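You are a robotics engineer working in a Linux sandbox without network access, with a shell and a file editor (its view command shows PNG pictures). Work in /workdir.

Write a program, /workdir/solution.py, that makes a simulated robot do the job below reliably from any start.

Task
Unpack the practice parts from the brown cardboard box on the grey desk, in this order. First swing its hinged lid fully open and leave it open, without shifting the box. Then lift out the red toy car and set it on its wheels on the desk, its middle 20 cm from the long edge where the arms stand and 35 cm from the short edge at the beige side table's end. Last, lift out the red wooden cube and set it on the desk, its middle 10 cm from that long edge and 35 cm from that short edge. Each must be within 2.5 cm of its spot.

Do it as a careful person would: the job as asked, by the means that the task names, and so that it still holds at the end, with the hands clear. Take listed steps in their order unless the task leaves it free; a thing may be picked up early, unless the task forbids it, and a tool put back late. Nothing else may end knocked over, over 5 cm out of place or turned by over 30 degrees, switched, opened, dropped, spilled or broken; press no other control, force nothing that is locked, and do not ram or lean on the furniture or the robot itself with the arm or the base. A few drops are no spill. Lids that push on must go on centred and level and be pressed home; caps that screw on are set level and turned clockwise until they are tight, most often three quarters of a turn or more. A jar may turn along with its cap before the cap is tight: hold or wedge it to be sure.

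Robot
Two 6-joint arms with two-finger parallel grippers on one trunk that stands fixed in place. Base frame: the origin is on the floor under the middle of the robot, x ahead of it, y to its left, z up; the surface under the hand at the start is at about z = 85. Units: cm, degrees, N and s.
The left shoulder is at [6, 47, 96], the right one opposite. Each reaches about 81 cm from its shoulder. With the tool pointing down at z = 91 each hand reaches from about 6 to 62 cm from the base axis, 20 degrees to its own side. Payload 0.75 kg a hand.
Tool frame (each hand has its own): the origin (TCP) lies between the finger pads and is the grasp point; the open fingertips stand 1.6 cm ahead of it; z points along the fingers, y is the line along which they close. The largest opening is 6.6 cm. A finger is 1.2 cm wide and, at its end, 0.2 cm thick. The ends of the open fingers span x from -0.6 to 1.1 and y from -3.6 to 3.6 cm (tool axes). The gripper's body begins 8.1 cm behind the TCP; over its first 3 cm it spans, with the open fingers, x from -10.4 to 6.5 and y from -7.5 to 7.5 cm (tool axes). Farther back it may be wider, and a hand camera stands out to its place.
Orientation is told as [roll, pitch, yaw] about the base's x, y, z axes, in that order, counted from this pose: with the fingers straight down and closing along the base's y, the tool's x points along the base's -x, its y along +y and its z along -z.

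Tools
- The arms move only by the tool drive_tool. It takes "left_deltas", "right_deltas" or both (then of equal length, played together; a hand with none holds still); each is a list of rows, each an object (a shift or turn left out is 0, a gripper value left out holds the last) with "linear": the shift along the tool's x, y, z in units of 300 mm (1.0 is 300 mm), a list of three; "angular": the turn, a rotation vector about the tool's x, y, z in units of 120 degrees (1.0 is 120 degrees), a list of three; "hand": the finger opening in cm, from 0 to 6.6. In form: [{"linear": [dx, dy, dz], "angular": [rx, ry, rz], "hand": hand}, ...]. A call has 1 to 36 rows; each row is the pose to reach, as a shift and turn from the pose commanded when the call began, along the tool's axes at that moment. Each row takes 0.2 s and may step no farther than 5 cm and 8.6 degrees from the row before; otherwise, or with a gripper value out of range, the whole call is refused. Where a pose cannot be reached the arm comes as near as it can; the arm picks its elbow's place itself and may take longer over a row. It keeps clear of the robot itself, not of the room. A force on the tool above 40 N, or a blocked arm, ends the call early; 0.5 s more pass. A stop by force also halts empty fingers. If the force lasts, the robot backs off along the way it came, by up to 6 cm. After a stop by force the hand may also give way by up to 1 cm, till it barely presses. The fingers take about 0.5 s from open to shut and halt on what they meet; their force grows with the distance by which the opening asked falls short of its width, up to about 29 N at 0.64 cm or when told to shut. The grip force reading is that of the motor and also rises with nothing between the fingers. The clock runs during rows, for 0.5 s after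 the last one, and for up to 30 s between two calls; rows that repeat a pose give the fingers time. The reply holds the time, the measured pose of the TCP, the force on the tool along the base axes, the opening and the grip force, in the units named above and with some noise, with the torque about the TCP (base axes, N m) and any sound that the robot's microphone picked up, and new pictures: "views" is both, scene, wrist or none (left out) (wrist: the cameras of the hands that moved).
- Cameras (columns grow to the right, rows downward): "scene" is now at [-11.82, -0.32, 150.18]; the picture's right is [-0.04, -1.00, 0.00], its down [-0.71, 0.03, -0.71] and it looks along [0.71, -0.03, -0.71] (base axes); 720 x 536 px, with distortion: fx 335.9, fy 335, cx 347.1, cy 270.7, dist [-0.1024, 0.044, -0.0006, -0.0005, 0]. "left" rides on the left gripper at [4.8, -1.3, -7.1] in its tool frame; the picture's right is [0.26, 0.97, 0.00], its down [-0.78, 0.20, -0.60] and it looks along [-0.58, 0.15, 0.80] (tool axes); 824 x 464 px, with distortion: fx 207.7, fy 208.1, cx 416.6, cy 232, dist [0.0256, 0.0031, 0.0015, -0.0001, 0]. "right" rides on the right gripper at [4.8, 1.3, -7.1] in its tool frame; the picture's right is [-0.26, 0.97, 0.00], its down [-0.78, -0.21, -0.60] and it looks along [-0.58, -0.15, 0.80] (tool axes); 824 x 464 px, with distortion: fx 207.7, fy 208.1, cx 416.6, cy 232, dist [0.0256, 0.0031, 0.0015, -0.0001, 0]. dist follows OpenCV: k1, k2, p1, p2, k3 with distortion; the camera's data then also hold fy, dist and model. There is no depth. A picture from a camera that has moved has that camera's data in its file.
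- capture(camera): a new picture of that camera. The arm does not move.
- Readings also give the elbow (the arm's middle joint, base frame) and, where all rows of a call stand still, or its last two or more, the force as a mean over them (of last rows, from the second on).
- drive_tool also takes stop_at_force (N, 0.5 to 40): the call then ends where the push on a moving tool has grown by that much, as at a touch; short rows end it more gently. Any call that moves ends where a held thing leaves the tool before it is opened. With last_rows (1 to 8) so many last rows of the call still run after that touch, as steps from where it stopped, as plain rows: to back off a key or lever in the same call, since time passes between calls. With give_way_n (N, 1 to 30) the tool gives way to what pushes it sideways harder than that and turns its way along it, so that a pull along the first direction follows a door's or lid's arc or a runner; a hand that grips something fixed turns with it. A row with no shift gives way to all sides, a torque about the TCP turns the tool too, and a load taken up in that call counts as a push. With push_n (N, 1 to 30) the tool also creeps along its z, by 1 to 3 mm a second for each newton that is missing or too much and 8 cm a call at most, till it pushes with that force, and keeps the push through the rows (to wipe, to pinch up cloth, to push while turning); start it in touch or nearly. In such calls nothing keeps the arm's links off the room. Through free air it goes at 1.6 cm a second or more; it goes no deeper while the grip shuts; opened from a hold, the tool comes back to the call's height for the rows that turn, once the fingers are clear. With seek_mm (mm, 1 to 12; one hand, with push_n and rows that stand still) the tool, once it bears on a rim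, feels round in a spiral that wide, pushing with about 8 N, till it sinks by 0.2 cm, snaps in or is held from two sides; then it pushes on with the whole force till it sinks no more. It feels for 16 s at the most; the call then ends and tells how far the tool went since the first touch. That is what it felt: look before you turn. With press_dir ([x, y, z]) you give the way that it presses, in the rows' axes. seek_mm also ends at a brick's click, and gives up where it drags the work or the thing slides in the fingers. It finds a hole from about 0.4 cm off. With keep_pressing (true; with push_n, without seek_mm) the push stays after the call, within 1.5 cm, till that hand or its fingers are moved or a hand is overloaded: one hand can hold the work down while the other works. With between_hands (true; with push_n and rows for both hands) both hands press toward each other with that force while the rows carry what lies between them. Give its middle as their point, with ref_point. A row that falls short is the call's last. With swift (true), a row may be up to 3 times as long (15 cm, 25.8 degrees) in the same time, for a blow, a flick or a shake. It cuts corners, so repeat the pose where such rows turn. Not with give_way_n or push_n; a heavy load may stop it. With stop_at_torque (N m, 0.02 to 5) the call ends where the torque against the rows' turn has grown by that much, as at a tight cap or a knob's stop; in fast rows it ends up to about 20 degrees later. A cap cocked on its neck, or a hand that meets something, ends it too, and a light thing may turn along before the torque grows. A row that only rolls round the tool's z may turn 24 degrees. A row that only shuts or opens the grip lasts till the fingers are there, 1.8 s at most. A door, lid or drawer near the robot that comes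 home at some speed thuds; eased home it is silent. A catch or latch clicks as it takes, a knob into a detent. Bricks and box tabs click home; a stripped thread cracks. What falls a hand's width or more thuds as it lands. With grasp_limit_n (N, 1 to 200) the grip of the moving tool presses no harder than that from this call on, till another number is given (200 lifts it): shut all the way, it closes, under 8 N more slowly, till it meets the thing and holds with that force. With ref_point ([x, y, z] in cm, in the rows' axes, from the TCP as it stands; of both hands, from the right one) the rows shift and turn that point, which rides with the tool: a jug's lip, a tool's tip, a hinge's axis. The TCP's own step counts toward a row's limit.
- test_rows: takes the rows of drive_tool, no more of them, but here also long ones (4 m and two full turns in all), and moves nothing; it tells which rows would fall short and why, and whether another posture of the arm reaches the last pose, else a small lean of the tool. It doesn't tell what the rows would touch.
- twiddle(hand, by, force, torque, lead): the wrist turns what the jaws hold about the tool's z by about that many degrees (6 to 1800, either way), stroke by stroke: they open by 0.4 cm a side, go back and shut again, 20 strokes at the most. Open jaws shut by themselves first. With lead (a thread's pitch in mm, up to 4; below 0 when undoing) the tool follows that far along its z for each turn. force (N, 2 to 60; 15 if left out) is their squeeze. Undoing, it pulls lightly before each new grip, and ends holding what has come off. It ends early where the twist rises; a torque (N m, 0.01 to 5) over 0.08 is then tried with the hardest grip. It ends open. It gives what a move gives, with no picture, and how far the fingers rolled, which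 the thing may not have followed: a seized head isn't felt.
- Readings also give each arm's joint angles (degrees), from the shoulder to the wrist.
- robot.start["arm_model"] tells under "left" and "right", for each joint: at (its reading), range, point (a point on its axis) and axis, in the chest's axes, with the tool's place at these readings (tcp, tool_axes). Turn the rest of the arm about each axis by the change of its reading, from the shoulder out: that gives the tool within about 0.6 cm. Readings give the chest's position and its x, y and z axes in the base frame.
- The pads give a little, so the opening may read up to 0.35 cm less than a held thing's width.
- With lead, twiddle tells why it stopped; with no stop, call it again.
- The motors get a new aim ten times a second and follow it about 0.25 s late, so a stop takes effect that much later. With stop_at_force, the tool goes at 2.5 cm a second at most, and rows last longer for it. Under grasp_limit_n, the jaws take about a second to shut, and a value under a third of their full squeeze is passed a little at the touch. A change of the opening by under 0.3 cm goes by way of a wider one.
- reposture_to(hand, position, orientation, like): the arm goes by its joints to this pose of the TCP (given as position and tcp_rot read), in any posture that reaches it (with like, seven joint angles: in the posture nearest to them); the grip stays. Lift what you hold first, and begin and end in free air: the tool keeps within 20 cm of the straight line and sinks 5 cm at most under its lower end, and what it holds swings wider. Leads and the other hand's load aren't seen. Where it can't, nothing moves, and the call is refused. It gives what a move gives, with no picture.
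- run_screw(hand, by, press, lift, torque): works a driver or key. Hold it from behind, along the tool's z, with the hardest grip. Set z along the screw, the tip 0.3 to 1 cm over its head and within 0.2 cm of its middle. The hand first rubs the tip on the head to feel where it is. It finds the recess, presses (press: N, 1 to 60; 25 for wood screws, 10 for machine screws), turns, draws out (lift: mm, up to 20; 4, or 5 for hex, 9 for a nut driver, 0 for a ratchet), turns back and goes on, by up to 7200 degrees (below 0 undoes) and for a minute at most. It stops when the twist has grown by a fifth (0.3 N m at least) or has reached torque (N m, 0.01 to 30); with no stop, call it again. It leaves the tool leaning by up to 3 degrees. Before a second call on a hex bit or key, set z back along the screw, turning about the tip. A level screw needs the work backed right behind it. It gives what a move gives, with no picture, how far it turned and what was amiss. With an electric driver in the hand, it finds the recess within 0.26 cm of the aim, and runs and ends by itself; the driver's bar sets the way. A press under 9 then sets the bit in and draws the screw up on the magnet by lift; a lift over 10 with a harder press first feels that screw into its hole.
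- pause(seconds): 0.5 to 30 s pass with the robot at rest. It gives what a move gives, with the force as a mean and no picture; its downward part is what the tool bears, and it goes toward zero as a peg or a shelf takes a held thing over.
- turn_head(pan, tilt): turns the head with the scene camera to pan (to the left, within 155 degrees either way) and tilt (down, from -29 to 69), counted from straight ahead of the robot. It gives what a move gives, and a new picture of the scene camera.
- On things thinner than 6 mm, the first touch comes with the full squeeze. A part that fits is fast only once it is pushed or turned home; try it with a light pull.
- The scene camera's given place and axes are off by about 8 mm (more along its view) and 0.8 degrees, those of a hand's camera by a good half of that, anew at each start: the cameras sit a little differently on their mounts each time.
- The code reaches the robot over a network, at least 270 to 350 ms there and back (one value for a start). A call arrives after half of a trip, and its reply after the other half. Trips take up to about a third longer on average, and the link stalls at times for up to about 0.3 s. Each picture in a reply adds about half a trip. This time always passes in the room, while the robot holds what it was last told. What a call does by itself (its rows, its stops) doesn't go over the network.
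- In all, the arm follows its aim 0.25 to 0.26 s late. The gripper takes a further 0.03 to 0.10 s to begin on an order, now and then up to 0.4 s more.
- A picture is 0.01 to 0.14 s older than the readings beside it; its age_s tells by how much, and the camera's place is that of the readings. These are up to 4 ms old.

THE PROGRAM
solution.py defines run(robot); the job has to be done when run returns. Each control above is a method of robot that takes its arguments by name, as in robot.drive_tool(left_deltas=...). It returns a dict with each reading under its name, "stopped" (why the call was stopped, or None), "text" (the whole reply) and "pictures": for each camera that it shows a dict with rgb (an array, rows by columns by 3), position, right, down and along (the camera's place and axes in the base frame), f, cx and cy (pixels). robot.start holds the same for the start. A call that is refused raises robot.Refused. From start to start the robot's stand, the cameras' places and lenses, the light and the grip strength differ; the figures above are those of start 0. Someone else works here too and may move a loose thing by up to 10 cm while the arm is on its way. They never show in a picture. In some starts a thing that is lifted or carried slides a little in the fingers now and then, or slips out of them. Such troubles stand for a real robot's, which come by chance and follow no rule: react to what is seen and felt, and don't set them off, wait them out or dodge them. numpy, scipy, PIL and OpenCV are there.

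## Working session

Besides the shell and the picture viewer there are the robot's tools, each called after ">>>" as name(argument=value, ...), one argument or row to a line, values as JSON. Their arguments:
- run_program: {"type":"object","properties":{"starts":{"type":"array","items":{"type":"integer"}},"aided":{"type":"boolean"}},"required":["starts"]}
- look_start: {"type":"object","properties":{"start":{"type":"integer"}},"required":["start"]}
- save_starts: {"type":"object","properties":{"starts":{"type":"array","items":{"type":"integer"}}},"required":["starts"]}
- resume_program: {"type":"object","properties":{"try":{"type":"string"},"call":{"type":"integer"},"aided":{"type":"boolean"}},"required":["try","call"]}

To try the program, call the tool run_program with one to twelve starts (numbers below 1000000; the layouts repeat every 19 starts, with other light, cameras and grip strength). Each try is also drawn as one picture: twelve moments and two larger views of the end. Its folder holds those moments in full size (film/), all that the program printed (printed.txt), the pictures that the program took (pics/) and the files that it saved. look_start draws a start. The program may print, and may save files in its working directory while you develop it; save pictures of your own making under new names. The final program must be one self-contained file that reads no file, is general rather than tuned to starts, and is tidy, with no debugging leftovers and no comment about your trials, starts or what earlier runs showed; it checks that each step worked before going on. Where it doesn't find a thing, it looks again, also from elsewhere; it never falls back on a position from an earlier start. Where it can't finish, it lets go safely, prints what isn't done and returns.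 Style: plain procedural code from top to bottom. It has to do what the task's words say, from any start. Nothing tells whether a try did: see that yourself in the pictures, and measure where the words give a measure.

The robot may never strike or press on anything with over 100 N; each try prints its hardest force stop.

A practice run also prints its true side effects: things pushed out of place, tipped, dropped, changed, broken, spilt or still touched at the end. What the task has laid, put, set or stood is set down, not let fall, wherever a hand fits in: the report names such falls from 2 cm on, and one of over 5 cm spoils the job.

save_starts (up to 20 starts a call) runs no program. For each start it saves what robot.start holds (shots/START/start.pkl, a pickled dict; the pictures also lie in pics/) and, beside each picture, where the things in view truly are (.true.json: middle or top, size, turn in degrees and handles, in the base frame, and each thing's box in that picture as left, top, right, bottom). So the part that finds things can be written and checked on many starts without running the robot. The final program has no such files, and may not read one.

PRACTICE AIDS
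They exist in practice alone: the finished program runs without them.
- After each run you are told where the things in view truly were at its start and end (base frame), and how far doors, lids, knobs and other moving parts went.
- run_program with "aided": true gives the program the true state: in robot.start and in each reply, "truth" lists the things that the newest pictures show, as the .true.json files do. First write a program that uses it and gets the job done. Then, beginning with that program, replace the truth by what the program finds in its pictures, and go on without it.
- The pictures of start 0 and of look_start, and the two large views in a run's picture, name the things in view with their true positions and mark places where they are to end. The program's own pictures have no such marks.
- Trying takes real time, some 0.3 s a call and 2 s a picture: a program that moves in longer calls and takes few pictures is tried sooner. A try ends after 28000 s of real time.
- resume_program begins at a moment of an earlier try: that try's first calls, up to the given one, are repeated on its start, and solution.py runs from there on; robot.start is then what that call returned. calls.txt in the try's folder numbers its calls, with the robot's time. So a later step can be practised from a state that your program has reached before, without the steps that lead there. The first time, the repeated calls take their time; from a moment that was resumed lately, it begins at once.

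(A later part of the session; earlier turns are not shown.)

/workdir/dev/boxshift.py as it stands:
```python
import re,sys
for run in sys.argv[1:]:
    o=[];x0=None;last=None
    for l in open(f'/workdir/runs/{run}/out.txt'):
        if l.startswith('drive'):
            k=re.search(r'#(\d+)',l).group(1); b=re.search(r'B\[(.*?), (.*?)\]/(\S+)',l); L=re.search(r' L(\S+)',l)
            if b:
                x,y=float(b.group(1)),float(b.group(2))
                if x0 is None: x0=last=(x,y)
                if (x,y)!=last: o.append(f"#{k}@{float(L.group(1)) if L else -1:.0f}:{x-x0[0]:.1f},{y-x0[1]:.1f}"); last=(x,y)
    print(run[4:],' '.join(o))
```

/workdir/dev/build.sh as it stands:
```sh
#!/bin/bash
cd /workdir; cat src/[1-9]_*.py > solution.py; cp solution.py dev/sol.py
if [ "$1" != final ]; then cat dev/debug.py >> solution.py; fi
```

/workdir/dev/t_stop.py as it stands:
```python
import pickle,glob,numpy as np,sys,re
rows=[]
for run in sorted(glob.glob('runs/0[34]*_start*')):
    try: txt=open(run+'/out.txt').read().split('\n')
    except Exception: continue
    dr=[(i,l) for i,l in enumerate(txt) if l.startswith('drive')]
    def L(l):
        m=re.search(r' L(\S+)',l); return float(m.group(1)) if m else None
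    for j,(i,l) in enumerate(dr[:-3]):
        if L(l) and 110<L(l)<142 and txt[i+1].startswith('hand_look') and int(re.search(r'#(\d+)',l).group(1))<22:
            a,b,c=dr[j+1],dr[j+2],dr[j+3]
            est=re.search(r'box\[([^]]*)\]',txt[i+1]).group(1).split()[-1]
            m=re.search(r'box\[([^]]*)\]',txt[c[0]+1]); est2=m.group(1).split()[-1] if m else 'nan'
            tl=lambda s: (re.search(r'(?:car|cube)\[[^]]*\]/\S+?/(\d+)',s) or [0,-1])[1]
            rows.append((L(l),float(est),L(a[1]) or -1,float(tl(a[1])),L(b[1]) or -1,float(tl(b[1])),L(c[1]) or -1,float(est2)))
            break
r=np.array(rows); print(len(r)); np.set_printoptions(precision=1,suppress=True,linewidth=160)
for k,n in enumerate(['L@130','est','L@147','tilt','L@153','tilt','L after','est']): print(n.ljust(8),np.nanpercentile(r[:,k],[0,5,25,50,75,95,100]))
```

>>> run_program(
  starts=[2,5,7,8,9,11,12,14,15,18],
  aided=true,
)

```text
start 2: the program ran to its end; ended at 60 s after 23 calls; force stops 0; side effects: none; picture: runs/048_start2/film.png
truly, at the start (base frame, cm): mailer box lid middle [34.4, 15.0, 89.3], turned to -0.0 degrees (shut 0.0, open 150.0); grey desk front strip top [33.5, 25.0, 85.0], turned -90.0 degrees; cardboard mailer box middle [35.5, 15.0, 87.2], turned -90.0 degrees; pendant reset key middle [60.2, 6.6, 89.7], slid to -0.0 (shut 0.0, open 0.2); teach pendant middle [64.9, 8.7, 88.1], turned -89.0 degrees
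truly, at the end (base frame, cm): mailer box lid middle [46.4, 14.9, 93.1], turned to 150.0 degrees (shut 0.0, open 150.0); toy car middle [36.0, 8.8, 87.0], turned -90.0 degrees; grey desk front strip top [33.5, 25.0, 85.0], turned -90.0 degrees; wooden cube middle [36.0, 21.9, 87.4], turned -90.0 degrees; cardboard mailer box middle [36.0, 14.9, 87.2], turned -90.0 degrees; toy car wheel middle [36.0, 11.5, 86.1], turned to -0.6 degrees (shut 0.0, open 360.0); toy car wheel middle [36.0, 6.2, 86.1], turned to -0.1 degrees (shut 0.0, open 360.0); board eraser middle [56.0, 66.5, 86.5], turned -6.0 degrees
truly, parts that move: mailer box lid turns from 0 (shut) to 150 (open) degrees: -0 at the start, -0 to 150 on the way, 150 at the end; pendant reset key slides from 0 (shut) to 2 (open) mm: -0 at the start, -0 to -0 on the way, -0 at the end; toy car wheel turns from 0 (shut) to 360 (open) degrees: 1 at the start, -0.8 to 1 on the way, -0.6 at the end; pendant teach switch turns from 0 (shut) to 70 (open) degrees: 0 at the start, 0 to 0 on the way, 0 at the end; emergency stop button slides from 0 (shut) to 4 (open) mm: 0 at the start, 0 to 0 on the way, 0 at the end; laptop space bar slides from 0 (shut) to 2 (open) mm: -0 at the start, -0 to -0 on the way, -0 at the end; toy car wheel turns from 0 (shut) to 360 (open) degrees: -0.6 at the start, -0.6 to -0.6 on the way, -0.6 at the end; toy car wheel turns from 0 (shut) to 360 (open) degrees: -0.1 at the start, -0.1 to -0.1 on the way, -0.1 at the end
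Done: the lid is open, and the car and the cube are on their spots.

start 5: the program ran to its end; ended at 61 s after 23 calls; force stops 0; side effects: none; picture: runs/048_start5/film.png
truly, at the start (base frame, cm): mailer box lid middle [34.4, 15.0, 89.3], turned to -0.0 degrees (shut 0.0, open 150.0); grey desk front strip top [33.5, 25.0, 85.0], turned -90.0 degrees; cardboard mailer box middle [35.5, 15.0, 87.2], turned -90.0 degrees; pendant reset key middle [60.2, 6.6, 89.7], slid to -0.0 (shut 0.0, open 0.2)
truly, at the end (base frame, cm): mailer box lid middle [46.5, 15.0, 93.1], turned to 150.0 degrees (shut 0.0, open 150.0); toy car middle [36.1, 8.9, 87.0], turned -90.0 degrees; grey desk front strip top [33.5, 25.0, 85.0], turned -90.0 degrees; wooden cube middle [36.0, 21.9, 87.4], turned -90.0 degrees; cardboard mailer box middle [36.0, 14.9, 87.2], turned -90.0 degrees; toy car wheel middle [36.1, 11.5, 86.1], turned to -2.5 degrees (shut 0.0, open 360.0); toy car wheel middle [36.1, 6.2, 86.1], turned to -2.2 degrees (shut 0.0, open 360.0); board eraser middle [56.0, 66.5, 86.5], turned -6.0 degrees
truly, parts that move: mailer box lid turns from 0 (shut) to 150 (open) degrees: -0 at the start, -0 to 150 on the way, 150 at the end; pendant reset key slides from 0 (shut) to 2 (open) mm: -0 at the start, -0 to -0 on the way, -0 at the end; toy car wheel turns from 0 (shut) to 360 (open) degrees: 0.6 at the start, -2.6 to 0.6 on the way, -2.5 at the end; pendant teach switch turns from 0 (shut) to 70 (open) degrees: 0 at the start, 0 to 0 on the way, 0 at the end; emergency stop button slides from 0 (shut) to 4 (open) mm: 0 at the start, 0 to 0 on the way, 0 at the end; laptop space bar slides from 0 (shut) to 2 (open) mm: -0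 at the start, -0 to -0 on the way, -0 at the end; toy car wheel turns from 0 (shut) to 360 (open) degrees: -2.5 at the start, -2.5 to -2.5 on the way, -2.5 at the end; toy car wheel turns from 0 (shut) to 360 (open) degrees: -2.2 at the start, -2.2 to -2.2 on the way, -2.2 at the end
Done: the lid is open, and the car and the cube are on their spots.

start 7: the program ran to its end; ended at 60 s after 23 calls; force stops 0; side effects: none; picture: runs/048_start7/film.png
truly, at the start (base frame, cm): mailer box lid middle [34.4, 10.0, 89.3], turned to -0.0 degrees (shut 0.0, open 150.0); grey desk front strip top [33.5, 20.0, 85.0], turned -90.0 degrees; cardboard mailer box middle [35.5, 10.0, 87.2], turned -90.0 degrees; pendant reset key middle [60.2, 1.6, 89.7], slid to -0.0 (shut 0.0, open 0.2); teach pendant middle [64.9, 3.7, 88.1], turned -89.0 degrees
truly, at the end (base frame, cm): mailer box lid middle [46.4, 9.9, 93.1], turned to 150.0 degrees (shut 0.0, open 150.0); toy car middle [36.0, 3.8, 87.0], turned -89.0 degrees; grey desk front strip top [33.5, 20.0, 85.0], turned -90.0 degrees; wooden cube middle [35.8, 16.8, 87.4], turned -89.0 degrees; cardboard mailer box middle [35.9, 9.8, 87.2], turned -89.0 degrees; board eraser middle [56.0, 61.5, 86.5], turned -6.0 degrees
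truly, parts that move: mailer box lid turns from 0 (shut) to 150 (open) degrees: -0 at the start, -0 to 150 on the way, 150 at the end; pendant reset key slides from 0 (shut) to 2 (open) mm: -0 at the start, -0 to -0 on the way, -0 at the end; toy car wheel turns from 0 (shut) to 360 (open) degrees: 1.2 at the start, -1.7 to 1.2 on the way, -1.4 at the end; pendant teach switch turns from 0 (shut) to 70 (open) degrees: 0 at the start, 0 to 0 on the way, 0 at the end; emergency stop button slides from 0 (shut) to 4 (open) mm: 0 at the start, 0 to 0 on the way, 0 at the end; laptop space bar slides from 0 (shut) to 2 (open) mm: -0 at the start, -0 to -0 on the way, -0 at the end
Done: the lid is open, and the car and the cube are on their spots.

start 8: the program ran to its end; ended at 62 s after 23 calls; force stops 0; side effects: none; picture: runs/048_start8/film.png
truly, at the start (base frame, cm): mailer box lid middle [34.4, 15.0, 89.3], turned to -0.0 degrees (shut 0.0, open 150.0); grey desk front strip top [33.5, 25.0, 85.0], turned -90.0 degrees; cardboard mailer box middle [35.5, 15.0, 87.2], turned -90.0 degrees; pendant reset key middle [60.2, 6.6, 89.7], slid to -0.0 (shut 0.0, open 0.2); teach pendant middle [64.9, 8.7, 88.1], turned -89.0 degrees
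truly, at the end (base frame, cm): mailer box lid middle [46.5, 14.9, 93.1], turned to 150.0 degrees (shut 0.0, open 150.0); toy car middle [36.1, 8.7, 87.0], turned -90.0 degrees; grey desk front strip top [33.5, 25.0, 85.0], turned -90.0 degrees; wooden cube middle [36.0, 21.8, 87.4], turned -89.0 degrees; cardboard mailer box middle [36.0, 14.8, 87.2], turned -90.0 degrees; toy car wheel middle [36.1, 11.4, 86.1], turned to 0.7 degrees (shut 0.0, open 360.0); toy car wheel middle [36.1, 6.1, 86.1], turned to 1.1 degrees (shut 0.0, open 360.0); board eraser middle [56.0, 66.5, 86.5], turned -6.0 degrees
truly, parts that move: mailer box lid turns from 0 (shut) to 150 (open) degrees: -0 at the start, -0 to 150 on the way, 150 at the end; pendant reset key slides from 0 (shut) to 2 (open) mm: -0 at the start, -0 to -0 on the way, -0 at the end; toy car wheel turns from 0 (shut) to 360 (open) degrees: 3.4 at the start, 0.7 to 3.4 on the way, 0.7 at the end; pendant teach switch turns from 0 (shut) to 70 (open) degrees: 0 at the start, 0 to 0 on the way, 0 at the end; emergency stop button slides from 0 (shut) to 4 (open) mm: 0 at the start, 0 to 0 on the way, 0 at the end; laptop space bar slides from 0 (shut) to 2 (open) mm: -0 at the start, -0 to -0 on the way, -0 at the end; toy car wheel turns from 0 (shut) to 360 (open) degrees: 0.7 at the start, 0.7 to 0.7 on the way, 0.7 at the end; toy car wheel turns from 0 (shut) to 360 (open) degrees: 1.1 at the start, 1.1 to 1.1 on the way, 1.1 at the end
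Done: the lid is open, and the car and the cube are on their spots.

start 9: the program ran to its end; ended at 61 s after 23 calls; force stops 0; side effects: none; picture: runs/048_start9/film.png
truly, at the start (base frame, cm): mailer box lid middle [39.4, 15.0, 89.3], turned to -0.0 degrees (shut 0.0, open 150.0); grey desk front strip top [38.5, 25.0, 85.0], turned -90.0 degrees; cardboard mailer box middle [40.5, 15.0, 87.2], turned -90.0 degrees; pendant reset key middle [65.2, 6.6, 89.7], slid to -0.0 (shut 0.0, open 0.2)
truly, at the end (base frame, cm): mailer box lid middle [51.5, 14.9, 93.1], turned to 150.0 degrees (shut 0.0, open 150.0); toy car middle [41.1, 8.9, 87.0], turned -90.0 degrees; grey desk front strip top [38.5, 25.0, 85.0], turned -90.0 degrees; wooden cube middle [41.0, 21.9, 87.4], turned -90.0 degrees; cardboard mailer box middle [41.1, 14.9, 87.2], turned -90.0 degrees; toy car wheel middle [41.1, 11.5, 86.1], turned to -2.4 degrees (shut 0.0, open 360.0); toy car wheel middle [41.1, 6.2, 86.1], turned to -1.9 degrees (shut 0.0, open 360.0)
truly, parts that move: mailer box lid turns from 0 (shut) to 150 (open) degrees: -0 at the start, -0 to 150 on the way, 150 at the end; pendant reset key slides from 0 (shut) to 2 (open) mm: -0 at the start, -0 to -0 on the way, -0 at the end; toy car wheel turns from 0 (shut) to 360 (open) degrees: 0.2 at the start, -2.4 to 0.2 on the way, -2.4 at the end; pendant teach switch turns from 0 (shut) to 70 (open) degrees: 0 at the start, 0 to 0 on the way, 0 at the end; emergency stop button slides from 0 (shut) to 4 (open) mm: 0 at the start, 0 to 0 on the way, 0 at the end; laptop space bar slides from 0 (shut) to 2 (open) mm: -0 at the start, -0 to -0 on the way, -0 at the end; toy car wheel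 turns from 0 (shut) to 360 (open) degrees: -2.4 at the start, -2.4 to -2.4 on the way, -2.4 at the end; toy car wheel turns from 0 (shut) to 360 (open) degrees: -1.9 at the start, -1.9 to -1.9 on the way, -1.9 at the end
Done: the lid is open, and the car and the cube are on their spots.

start 11: the program ran to its end; ended at 59 s after 23 calls; force stops 0; side effects: none; picture: runs/048_start11/film.png
truly, at the start (base frame, cm): mailer box lid middle [34.4, 15.0, 89.3], turned to -0.0 degrees (shut 0.0, open 150.0); grey desk front strip top [33.5, 25.0, 85.0], turned -90.0 degrees; cardboard mailer box middle [35.5, 15.0, 87.2], turned -90.0 degrees; pendant reset key middle [60.2, 6.6, 89.7], slid to -0.0 (shut 0.0, open 0.2)
truly, at the end (base frame, cm): mailer box lid middle [46.3, 15.0, 93.1], turned to 150.0 degrees (shut 0.0, open 150.0); toy car middle [35.9, 8.9, 87.0], turned -90.0 degrees; grey desk front strip top [33.5, 25.0, 85.0], turned -90.0 degrees; wooden cube middle [35.8, 21.9, 87.4], turned -89.0 degrees; cardboard mailer box middle [35.9, 14.9, 87.2], turned -89.0 degrees; toy car wheel middle [35.9, 11.5, 86.1], turned to 1.0 degrees (shut 0.0, open 360.0); toy car wheel middle [35.9, 6.2, 86.1], turned to 1.2 degrees (shut 0.0, open 360.0); board eraser middle [56.0, 66.5, 86.5], turned -6.0 degrees
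truly, parts that move: mailer box lid turns from 0 (shut) to 150 (open) degrees: -0 at the start, -0 to 150 on the way, 150 at the end; pendant reset key slides from 0 (shut) to 2 (open) mm: -0 at the start, -0 to -0 on the way, -0 at the end; toy car wheel turns from 0 (shut) to 360 (open) degrees: 1.6 at the start, 0.7 to 1.6 on the way, 1 at the end; pendant teach switch turns from 0 (shut) to 70 (open) degrees: 0 at the start, 0 to 0 on the way, 0 at the end; emergency stop button slides from 0 (shut) to 4 (open) mm: 0 at the start, 0 to 0 on the way, 0 at the end; laptop space bar slides from 0 (shut) to 2 (open) mm: -0 at the start, -0 to -0 on the way, -0 at the end; toy car wheel turns from 0 (shut) to 360 (open) degrees: 1 at the start, 1 to 1 on the way, 1 at the end; toy car wheel turns from 0 (shut) to 360 (open) degrees: 1.2 at the start, 1.2 to 1.2 on the way, 1.2 at the end
Done: the lid is open, and the car and the cube are on their spots.

start 12: the program ran to its end; ended at 60 s after 23 calls; force stops 0; side effects: none; picture: runs/048_start12/film.png
truly, at the start (base frame, cm): mailer box lid middle [34.4, 10.0, 89.3], turned to -0.0 degrees (shut 0.0, open 150.0); grey desk front strip top [33.5, 20.0, 85.0], turned -90.0 degrees; cardboard mailer box middle [35.5, 10.0, 87.2], turned -90.0 degrees; pendant reset key middle [60.2, 1.6, 89.7], slid to -0.0 (shut 0.0, open 0.2); teach pendant middle [64.9, 3.7, 88.1], turned -89.0 degrees
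truly, at the end (base frame, cm): mailer box lid middle [46.4, 9.9, 93.1], turned to 150.0 degrees (shut 0.0, open 150.0); toy car middle [36.0, 3.9, 87.0], turned -90.0 degrees; grey desk front strip top [33.5, 20.0, 85.0], turned -90.0 degrees; wooden cube middle [36.0, 16.9, 87.4], turned -90.0 degrees; cardboard mailer box middle [36.0, 9.9, 87.2], turned -90.0 degrees; toy car wheel middle [36.0, 6.5, 86.1], turned to -3.6 degrees (shut 0.0, open 360.0); board eraser middle [56.0, 61.5, 86.5], turned -6.0 degrees
truly, parts that move: mailer box lid turns from 0 (shut) to 150 (open) degrees: -0 at the start, -0 to 150 on the way, 150 at the end; pendant reset key slides from 0 (shut) to 2 (open) mm: -0 at the start, -0 to -0 on the way, -0 at the end; toy car wheel turns from 0 (shut) to 360 (open) degrees: -0.1 at the start, -3.6 to -0.1 on the way, -3.6 at the end; pendant teach switch turns from 0 (shut) to 70 (open) degrees: 0 at the start, 0 to 0 on the way, 0 at the end; emergency stop button slides from 0 (shut) to 4 (open) mm: 0 at the start, 0 to 0 on the way, 0 at the end; laptop space bar slides from 0 (shut) to 2 (open) mm: -0 at the start, -0 to -0 on the way, -0 at the end
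Done: the lid is open, and the car and the cube are on their spots.

start 14: the program ran to its end; ended at 61 s after 23 calls; force stops 0; side effects: none; picture: runs/048_start14/film.png
truly, at the start (base frame, cm): mailer box lid middle [34.4, 15.0, 89.3], turned to -0.0 degrees (shut 0.0, open 150.0); grey desk front strip top [33.5, 25.0, 85.0], turned -90.0 degrees; cardboard mailer box middle [35.5, 15.0, 87.2], turned -90.0 degrees; pendant reset key middle [60.2, 6.6, 89.7], slid to -0.0 (shut 0.0, open 0.2); teach pendant middle [64.9, 8.7, 88.1], turned -89.0 degrees
truly, at the end (base frame, cm): mailer box lid middle [46.6, 14.9, 93.1], turned to 150.0 degrees (shut 0.0, open 150.0); toy car middle [36.2, 8.9, 87.0], turned -90.0 degrees; grey desk front strip top [33.5, 25.0, 85.0], turned -90.0 degrees; wooden cube middle [36.1, 21.9, 87.4], turned -90.0 degrees; cardboard mailer box middle [36.1, 14.9, 87.2], turned -90.0 degrees; toy car wheel middle [36.2, 11.5, 86.1], turned to -3.3 degrees (shut 0.0, open 360.0); toy car wheel middle [36.2, 6.2, 86.1], turned to -3.1 degrees (shut 0.0, open 360.0); board eraser middle [56.0, 66.5, 86.5], turned -6.0 degrees
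truly, parts that move: mailer box lid turns from 0 (shut) to 150 (open) degrees: -0 at the start, -0 to 150 on the way, 150 at the end; pendant reset key slides from 0 (shut) to 2 (open) mm: -0 at the start, -0 to -0 on the way, -0 at the end; toy car wheel turns from 0 (shut) to 360 (open) degrees: 0.9 at the start, -3.3 to 0.9 on the way, -3.3 at the end; pendant teach switch turns from 0 (shut) to 70 (open) degrees: 0 at the start, 0 to 0 on the way, 0 at the end; emergency stop button slides from 0 (shut) to 4 (open) mm: 0 at the start, 0 to 0 on the way, 0 at the end; laptop space bar slides from 0 (shut) to 2 (open) mm: -0 at the start, -0 to -0 on the way, -0 at the end; toy car wheel turns from 0 (shut) to 360 (open) degrees: -3.3 at the start, -3.3 to -3.3 on the way, -3.3 at the end; toy car wheel turns from 0 (shut) to 360 (open) degrees: -3.1 at the start, -3.1 to -3.1 on the way, -3.1 at the end
Done: the lid is open, and the car and the cube are on their spots.

start 15: the program ran to its end; ended at 60 s after 23 calls; force stops 0; side effects: none; picture: runs/048_start15/film.png
truly, at the start (base frame, cm): mailer box lid middle [34.4, 15.0, 89.3], turned to -0.0 degrees (shut 0.0, open 150.0); grey desk front strip top [33.5, 25.0, 85.0], turned -90.0 degrees; cardboard mailer box middle [35.5, 15.0, 87.2], turned -90.0 degrees; pendant reset key middle [60.2, 6.6, 89.7], slid to -0.0 (shut 0.0, open 0.2); teach pendant middle [64.9, 8.7, 88.1], turned -89.0 degrees
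truly, at the end (base frame, cm): mailer box lid middle [46.4, 14.9, 93.1], turned to 150.0 degrees (shut 0.0, open 150.0); toy car middle [36.0, 8.9, 87.0], turned -90.0 degrees; grey desk front strip top [33.5, 25.0, 85.0], turned -90.0 degrees; wooden cube middle [35.9, 21.9, 87.4], turned -90.0 degrees; cardboard mailer box middle [36.0, 14.9, 87.2], turned -90.0 degrees; toy car wheel middle [36.0, 11.5, 86.1], turned to -3.3 degrees (shut 0.0, open 360.0); toy car wheel middle [36.0, 6.2, 86.1], turned to -3.4 degrees (shut 0.0, open 360.0); board eraser middle [56.0, 66.5, 86.5], turned -6.0 degrees
truly, parts that move: mailer box lid turns from 0 (shut) to 150 (open) degrees: -0 at the start, -0 to 150 on the way, 150 at the end; pendant reset key slides from 0 (shut) to 2 (open) mm: -0 at the start, -0 to -0 on the way, -0 at the end; toy car wheel turns from 0 (shut) to 360 (open) degrees: 0.3 at the start, -3.3 to 0.3 on the way, -3.3 at the end; pendant teach switch turns from 0 (shut) to 70 (open) degrees: 0 at the start, 0 to 0 on the way, 0 at the end; emergency stop button slides from 0 (shut) to 4 (open) mm: 0 at the start, 0 to 0 on the way, 0 at the end; toy car wheel turns from 0 (shut) to 360 (open) degrees: -3.3 at the start, -3.3 to -3.3 on the way, -3.3 at the end; toy car wheel turns from 0 (shut) to 360 (open) degrees: -3.4 at the start, -3.4 to -3.4 on the way, -3.4 at the end
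Done: the lid is open, and the car and the cube are on their spots.

start 18: the program ran to its end; ended at 63 s after 23 calls; force stops 0; side effects: none; picture: runs/048_start18/film.png
truly, at the start (base frame, cm): mailer box lid middle [34.4, 15.0, 89.3], turned to -0.0 degrees (shut 0.0, open 150.0); grey desk front strip top [33.5, 25.0, 85.0], turned -90.0 degrees; cardboard mailer box middle [35.5, 15.0, 87.2], turned -90.0 degrees; pendant reset key middle [60.2, 6.6, 89.7], slid to -0.0 (shut 0.0, open 0.2); teach pendant middle [64.9, 8.7, 88.1], turned -89.0 degrees
truly, at the end (base frame, cm): mailer box lid middle [46.5, 14.8, 93.1], turned to 150.0 degrees (shut 0.0, open 150.0); toy car middle [36.1, 8.7, 87.0], turned -90.0 degrees; grey desk front strip top [33.5, 25.0, 85.0], turned -90.0 degrees; wooden cube middle [36.0, 21.8, 87.4], turned -90.0 degrees; cardboard mailer box middle [36.0, 14.8, 87.2], turned -90.0 degrees; toy car wheel middle [36.1, 11.4, 86.1], turned to -1.9 degrees (shut 0.0, open 360.0); toy car wheel middle [36.1, 6.1, 86.1], turned to -1.5 degrees (shut 0.0, open 360.0); board eraser middle [56.0, 66.5, 86.5], turned -6.0 degrees
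truly, parts that move: mailer box lid turns from 0 (shut) to 150 (open) degrees: -0 at the start, -0 to 150 on the way, 150 at the end; pendant reset key slides from 0 (shut) to 2 (open) mm: -0 at the start, -0 to -0 on the way, -0 at the end; toy car wheel turns from 0 (shut) to 360 (open) degrees: 2.8 at the start, -1.9 to 2.8 on the way, -1.9 at the end; pendant teach switch turns from 0 (shut) to 70 (open) degrees: 0 at the start, 0 to 0 on the way, 0 at the end; emergency stop button slides from 0 (shut) to 4 (open) mm: 0 at the start, 0 to 0 on the way, 0 at the end; toy car wheel turns from 0 (shut) to 360 (open) degrees: -1.9 at the start, -1.9 to -1.9 on the way, -1.9 at the end; toy car wheel turns from 0 (shut) to 360 (open) degrees: -1.5 at the start, -1.5 to -1.5 on the way, -1.5 at the end
Done: the lid is open, and the car and the cube are on their spots.
```

```bash
cd /workdir && python3 dev/boxshift.py $(ls runs | grep -E "^048"); sed -i "s#runs/0\[34\]\*_start\*#runs/048_start*#" dev/t_stop.py; python3 dev/t_stop.py; bash dev/build.sh final; awk 'length>100' solution.py | wc -l; cp solution.py dev/solution_v4.py; diff dev/solution_v3.py solution.py
```

```text
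start11 #10@7:0.2,-0.1 #14@32:0.3,-0.1 #15@48:0.4,-0.1 #16@126:0.3,-0.1 #18@150:0.4,-0.1
start12 #10@6:0.2,-0.1 #11@14:0.3,-0.1 #14@32:0.4,-0.1 #15@52:0.5,-0.1
start14 #10@8:0.4,0.0 #13@25:0.5,0.0 #15@52:0.6,-0.1 #18@150:0.7,-0.1 #19@150:0.6,-0.1
start15 #10@7:0.2,0.0 #12@18:0.3,0.0 #15@50:0.4,-0.1 #18@150:0.5,-0.1
start18 #10@6:0.3,-0.2 #13@26:0.4,-0.2 #14@33:0.5,-0.2 #18@150:0.7,-0.2 #19@150:0.5,-0.2
start2 #10@6:0.2,-0.1 #12@18:0.3,-0.1 #14@30:0.4,-0.1 #15@46:0.5,-0.1 #18@150:0.6,-0.1 #19@150:0.5,-0.1
start5 #10@8:0.2,-0.1 #11@13:0.3,-0.1 #12@19:0.4,-0.1 #14@33:0.5,-0.1 #18@150:0.6,-0.1 #19@150:0.5,-0.1
start7 #10@5:0.1,-0.1 #11@13:0.3,-0.1 #12@20:0.3,-0.2 #13@26:0.3,-0.1 #15@53:0.4,-0.2
start8 #10@6:0.3,-0.2 #13@24:0.4,-0.2 #15@48:0.5,-0.2 #18@150:0.6,-0.2 #19@150:0.5,-0.2
start9 #10@6:0.3,-0.1 #14@31:0.4,-0.1 #15@48:0.6,-0.1
10
L@130    [124.6 125.  125.8 127.9 130.2 131.8 132.2]
est      [125.5 126.  127.6 129.4 131.5 132.  132. ]
L@147    [143.4 144.  145.4 145.7 146.2 146.8 147.2]
tilt     [0. 0. 0. 0. 0. 0. 0.]
L@153    [150. 150. 150. 150. 150. 150. 150.]
tilt     [0.  0.  1.  1.  1.8 2.5 3. ]
L after  [150. 150. 150. 150. 150. 150. 150.]
est      [148.7 149.  149.4 149.8 150.  150.4 150.6]
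0
93,95c93,95
<     [0, 10.4, 4.1, 37], [1, 10.23, 3.9, 37], [3.5, 10.08, 3.87, 37], [8.5, 9.94, 3.86, 37],
<     [14, 9.87, 3.75, 37], [19.5, 9.8, 3.63, 37], [25, 9.69, 3.47, 37], [32, 9.53, 3.42, 37],
<     [45, 9.0, 3.3, 37], [60, 8.5, 2.5, 37], [75, 8.5, 1.5, 37], [90, 8.5, 0.5, 37],
---
>     [0, 10.4, 4.1, 37], [1, 10.26, 3.9, 37], [3.5, 10.19, 3.87, 37], [8.5, 10.1, 3.86, 37],
>     [14, 10.02, 3.75, 37], [19.5, 9.94, 3.63, 37], [25, 9.84, 3.47, 37], [32, 9.7, 3.42, 37],
>     [45, 9.2, 3.3, 37], [60, 8.5, 2.5, 37], [75, 8.5, 1.5, 37], [90, 8.5, 0.5, 37],
931c931
<     aim = LID_OPEN + 3
---
>     aim = LID_OPEN
```

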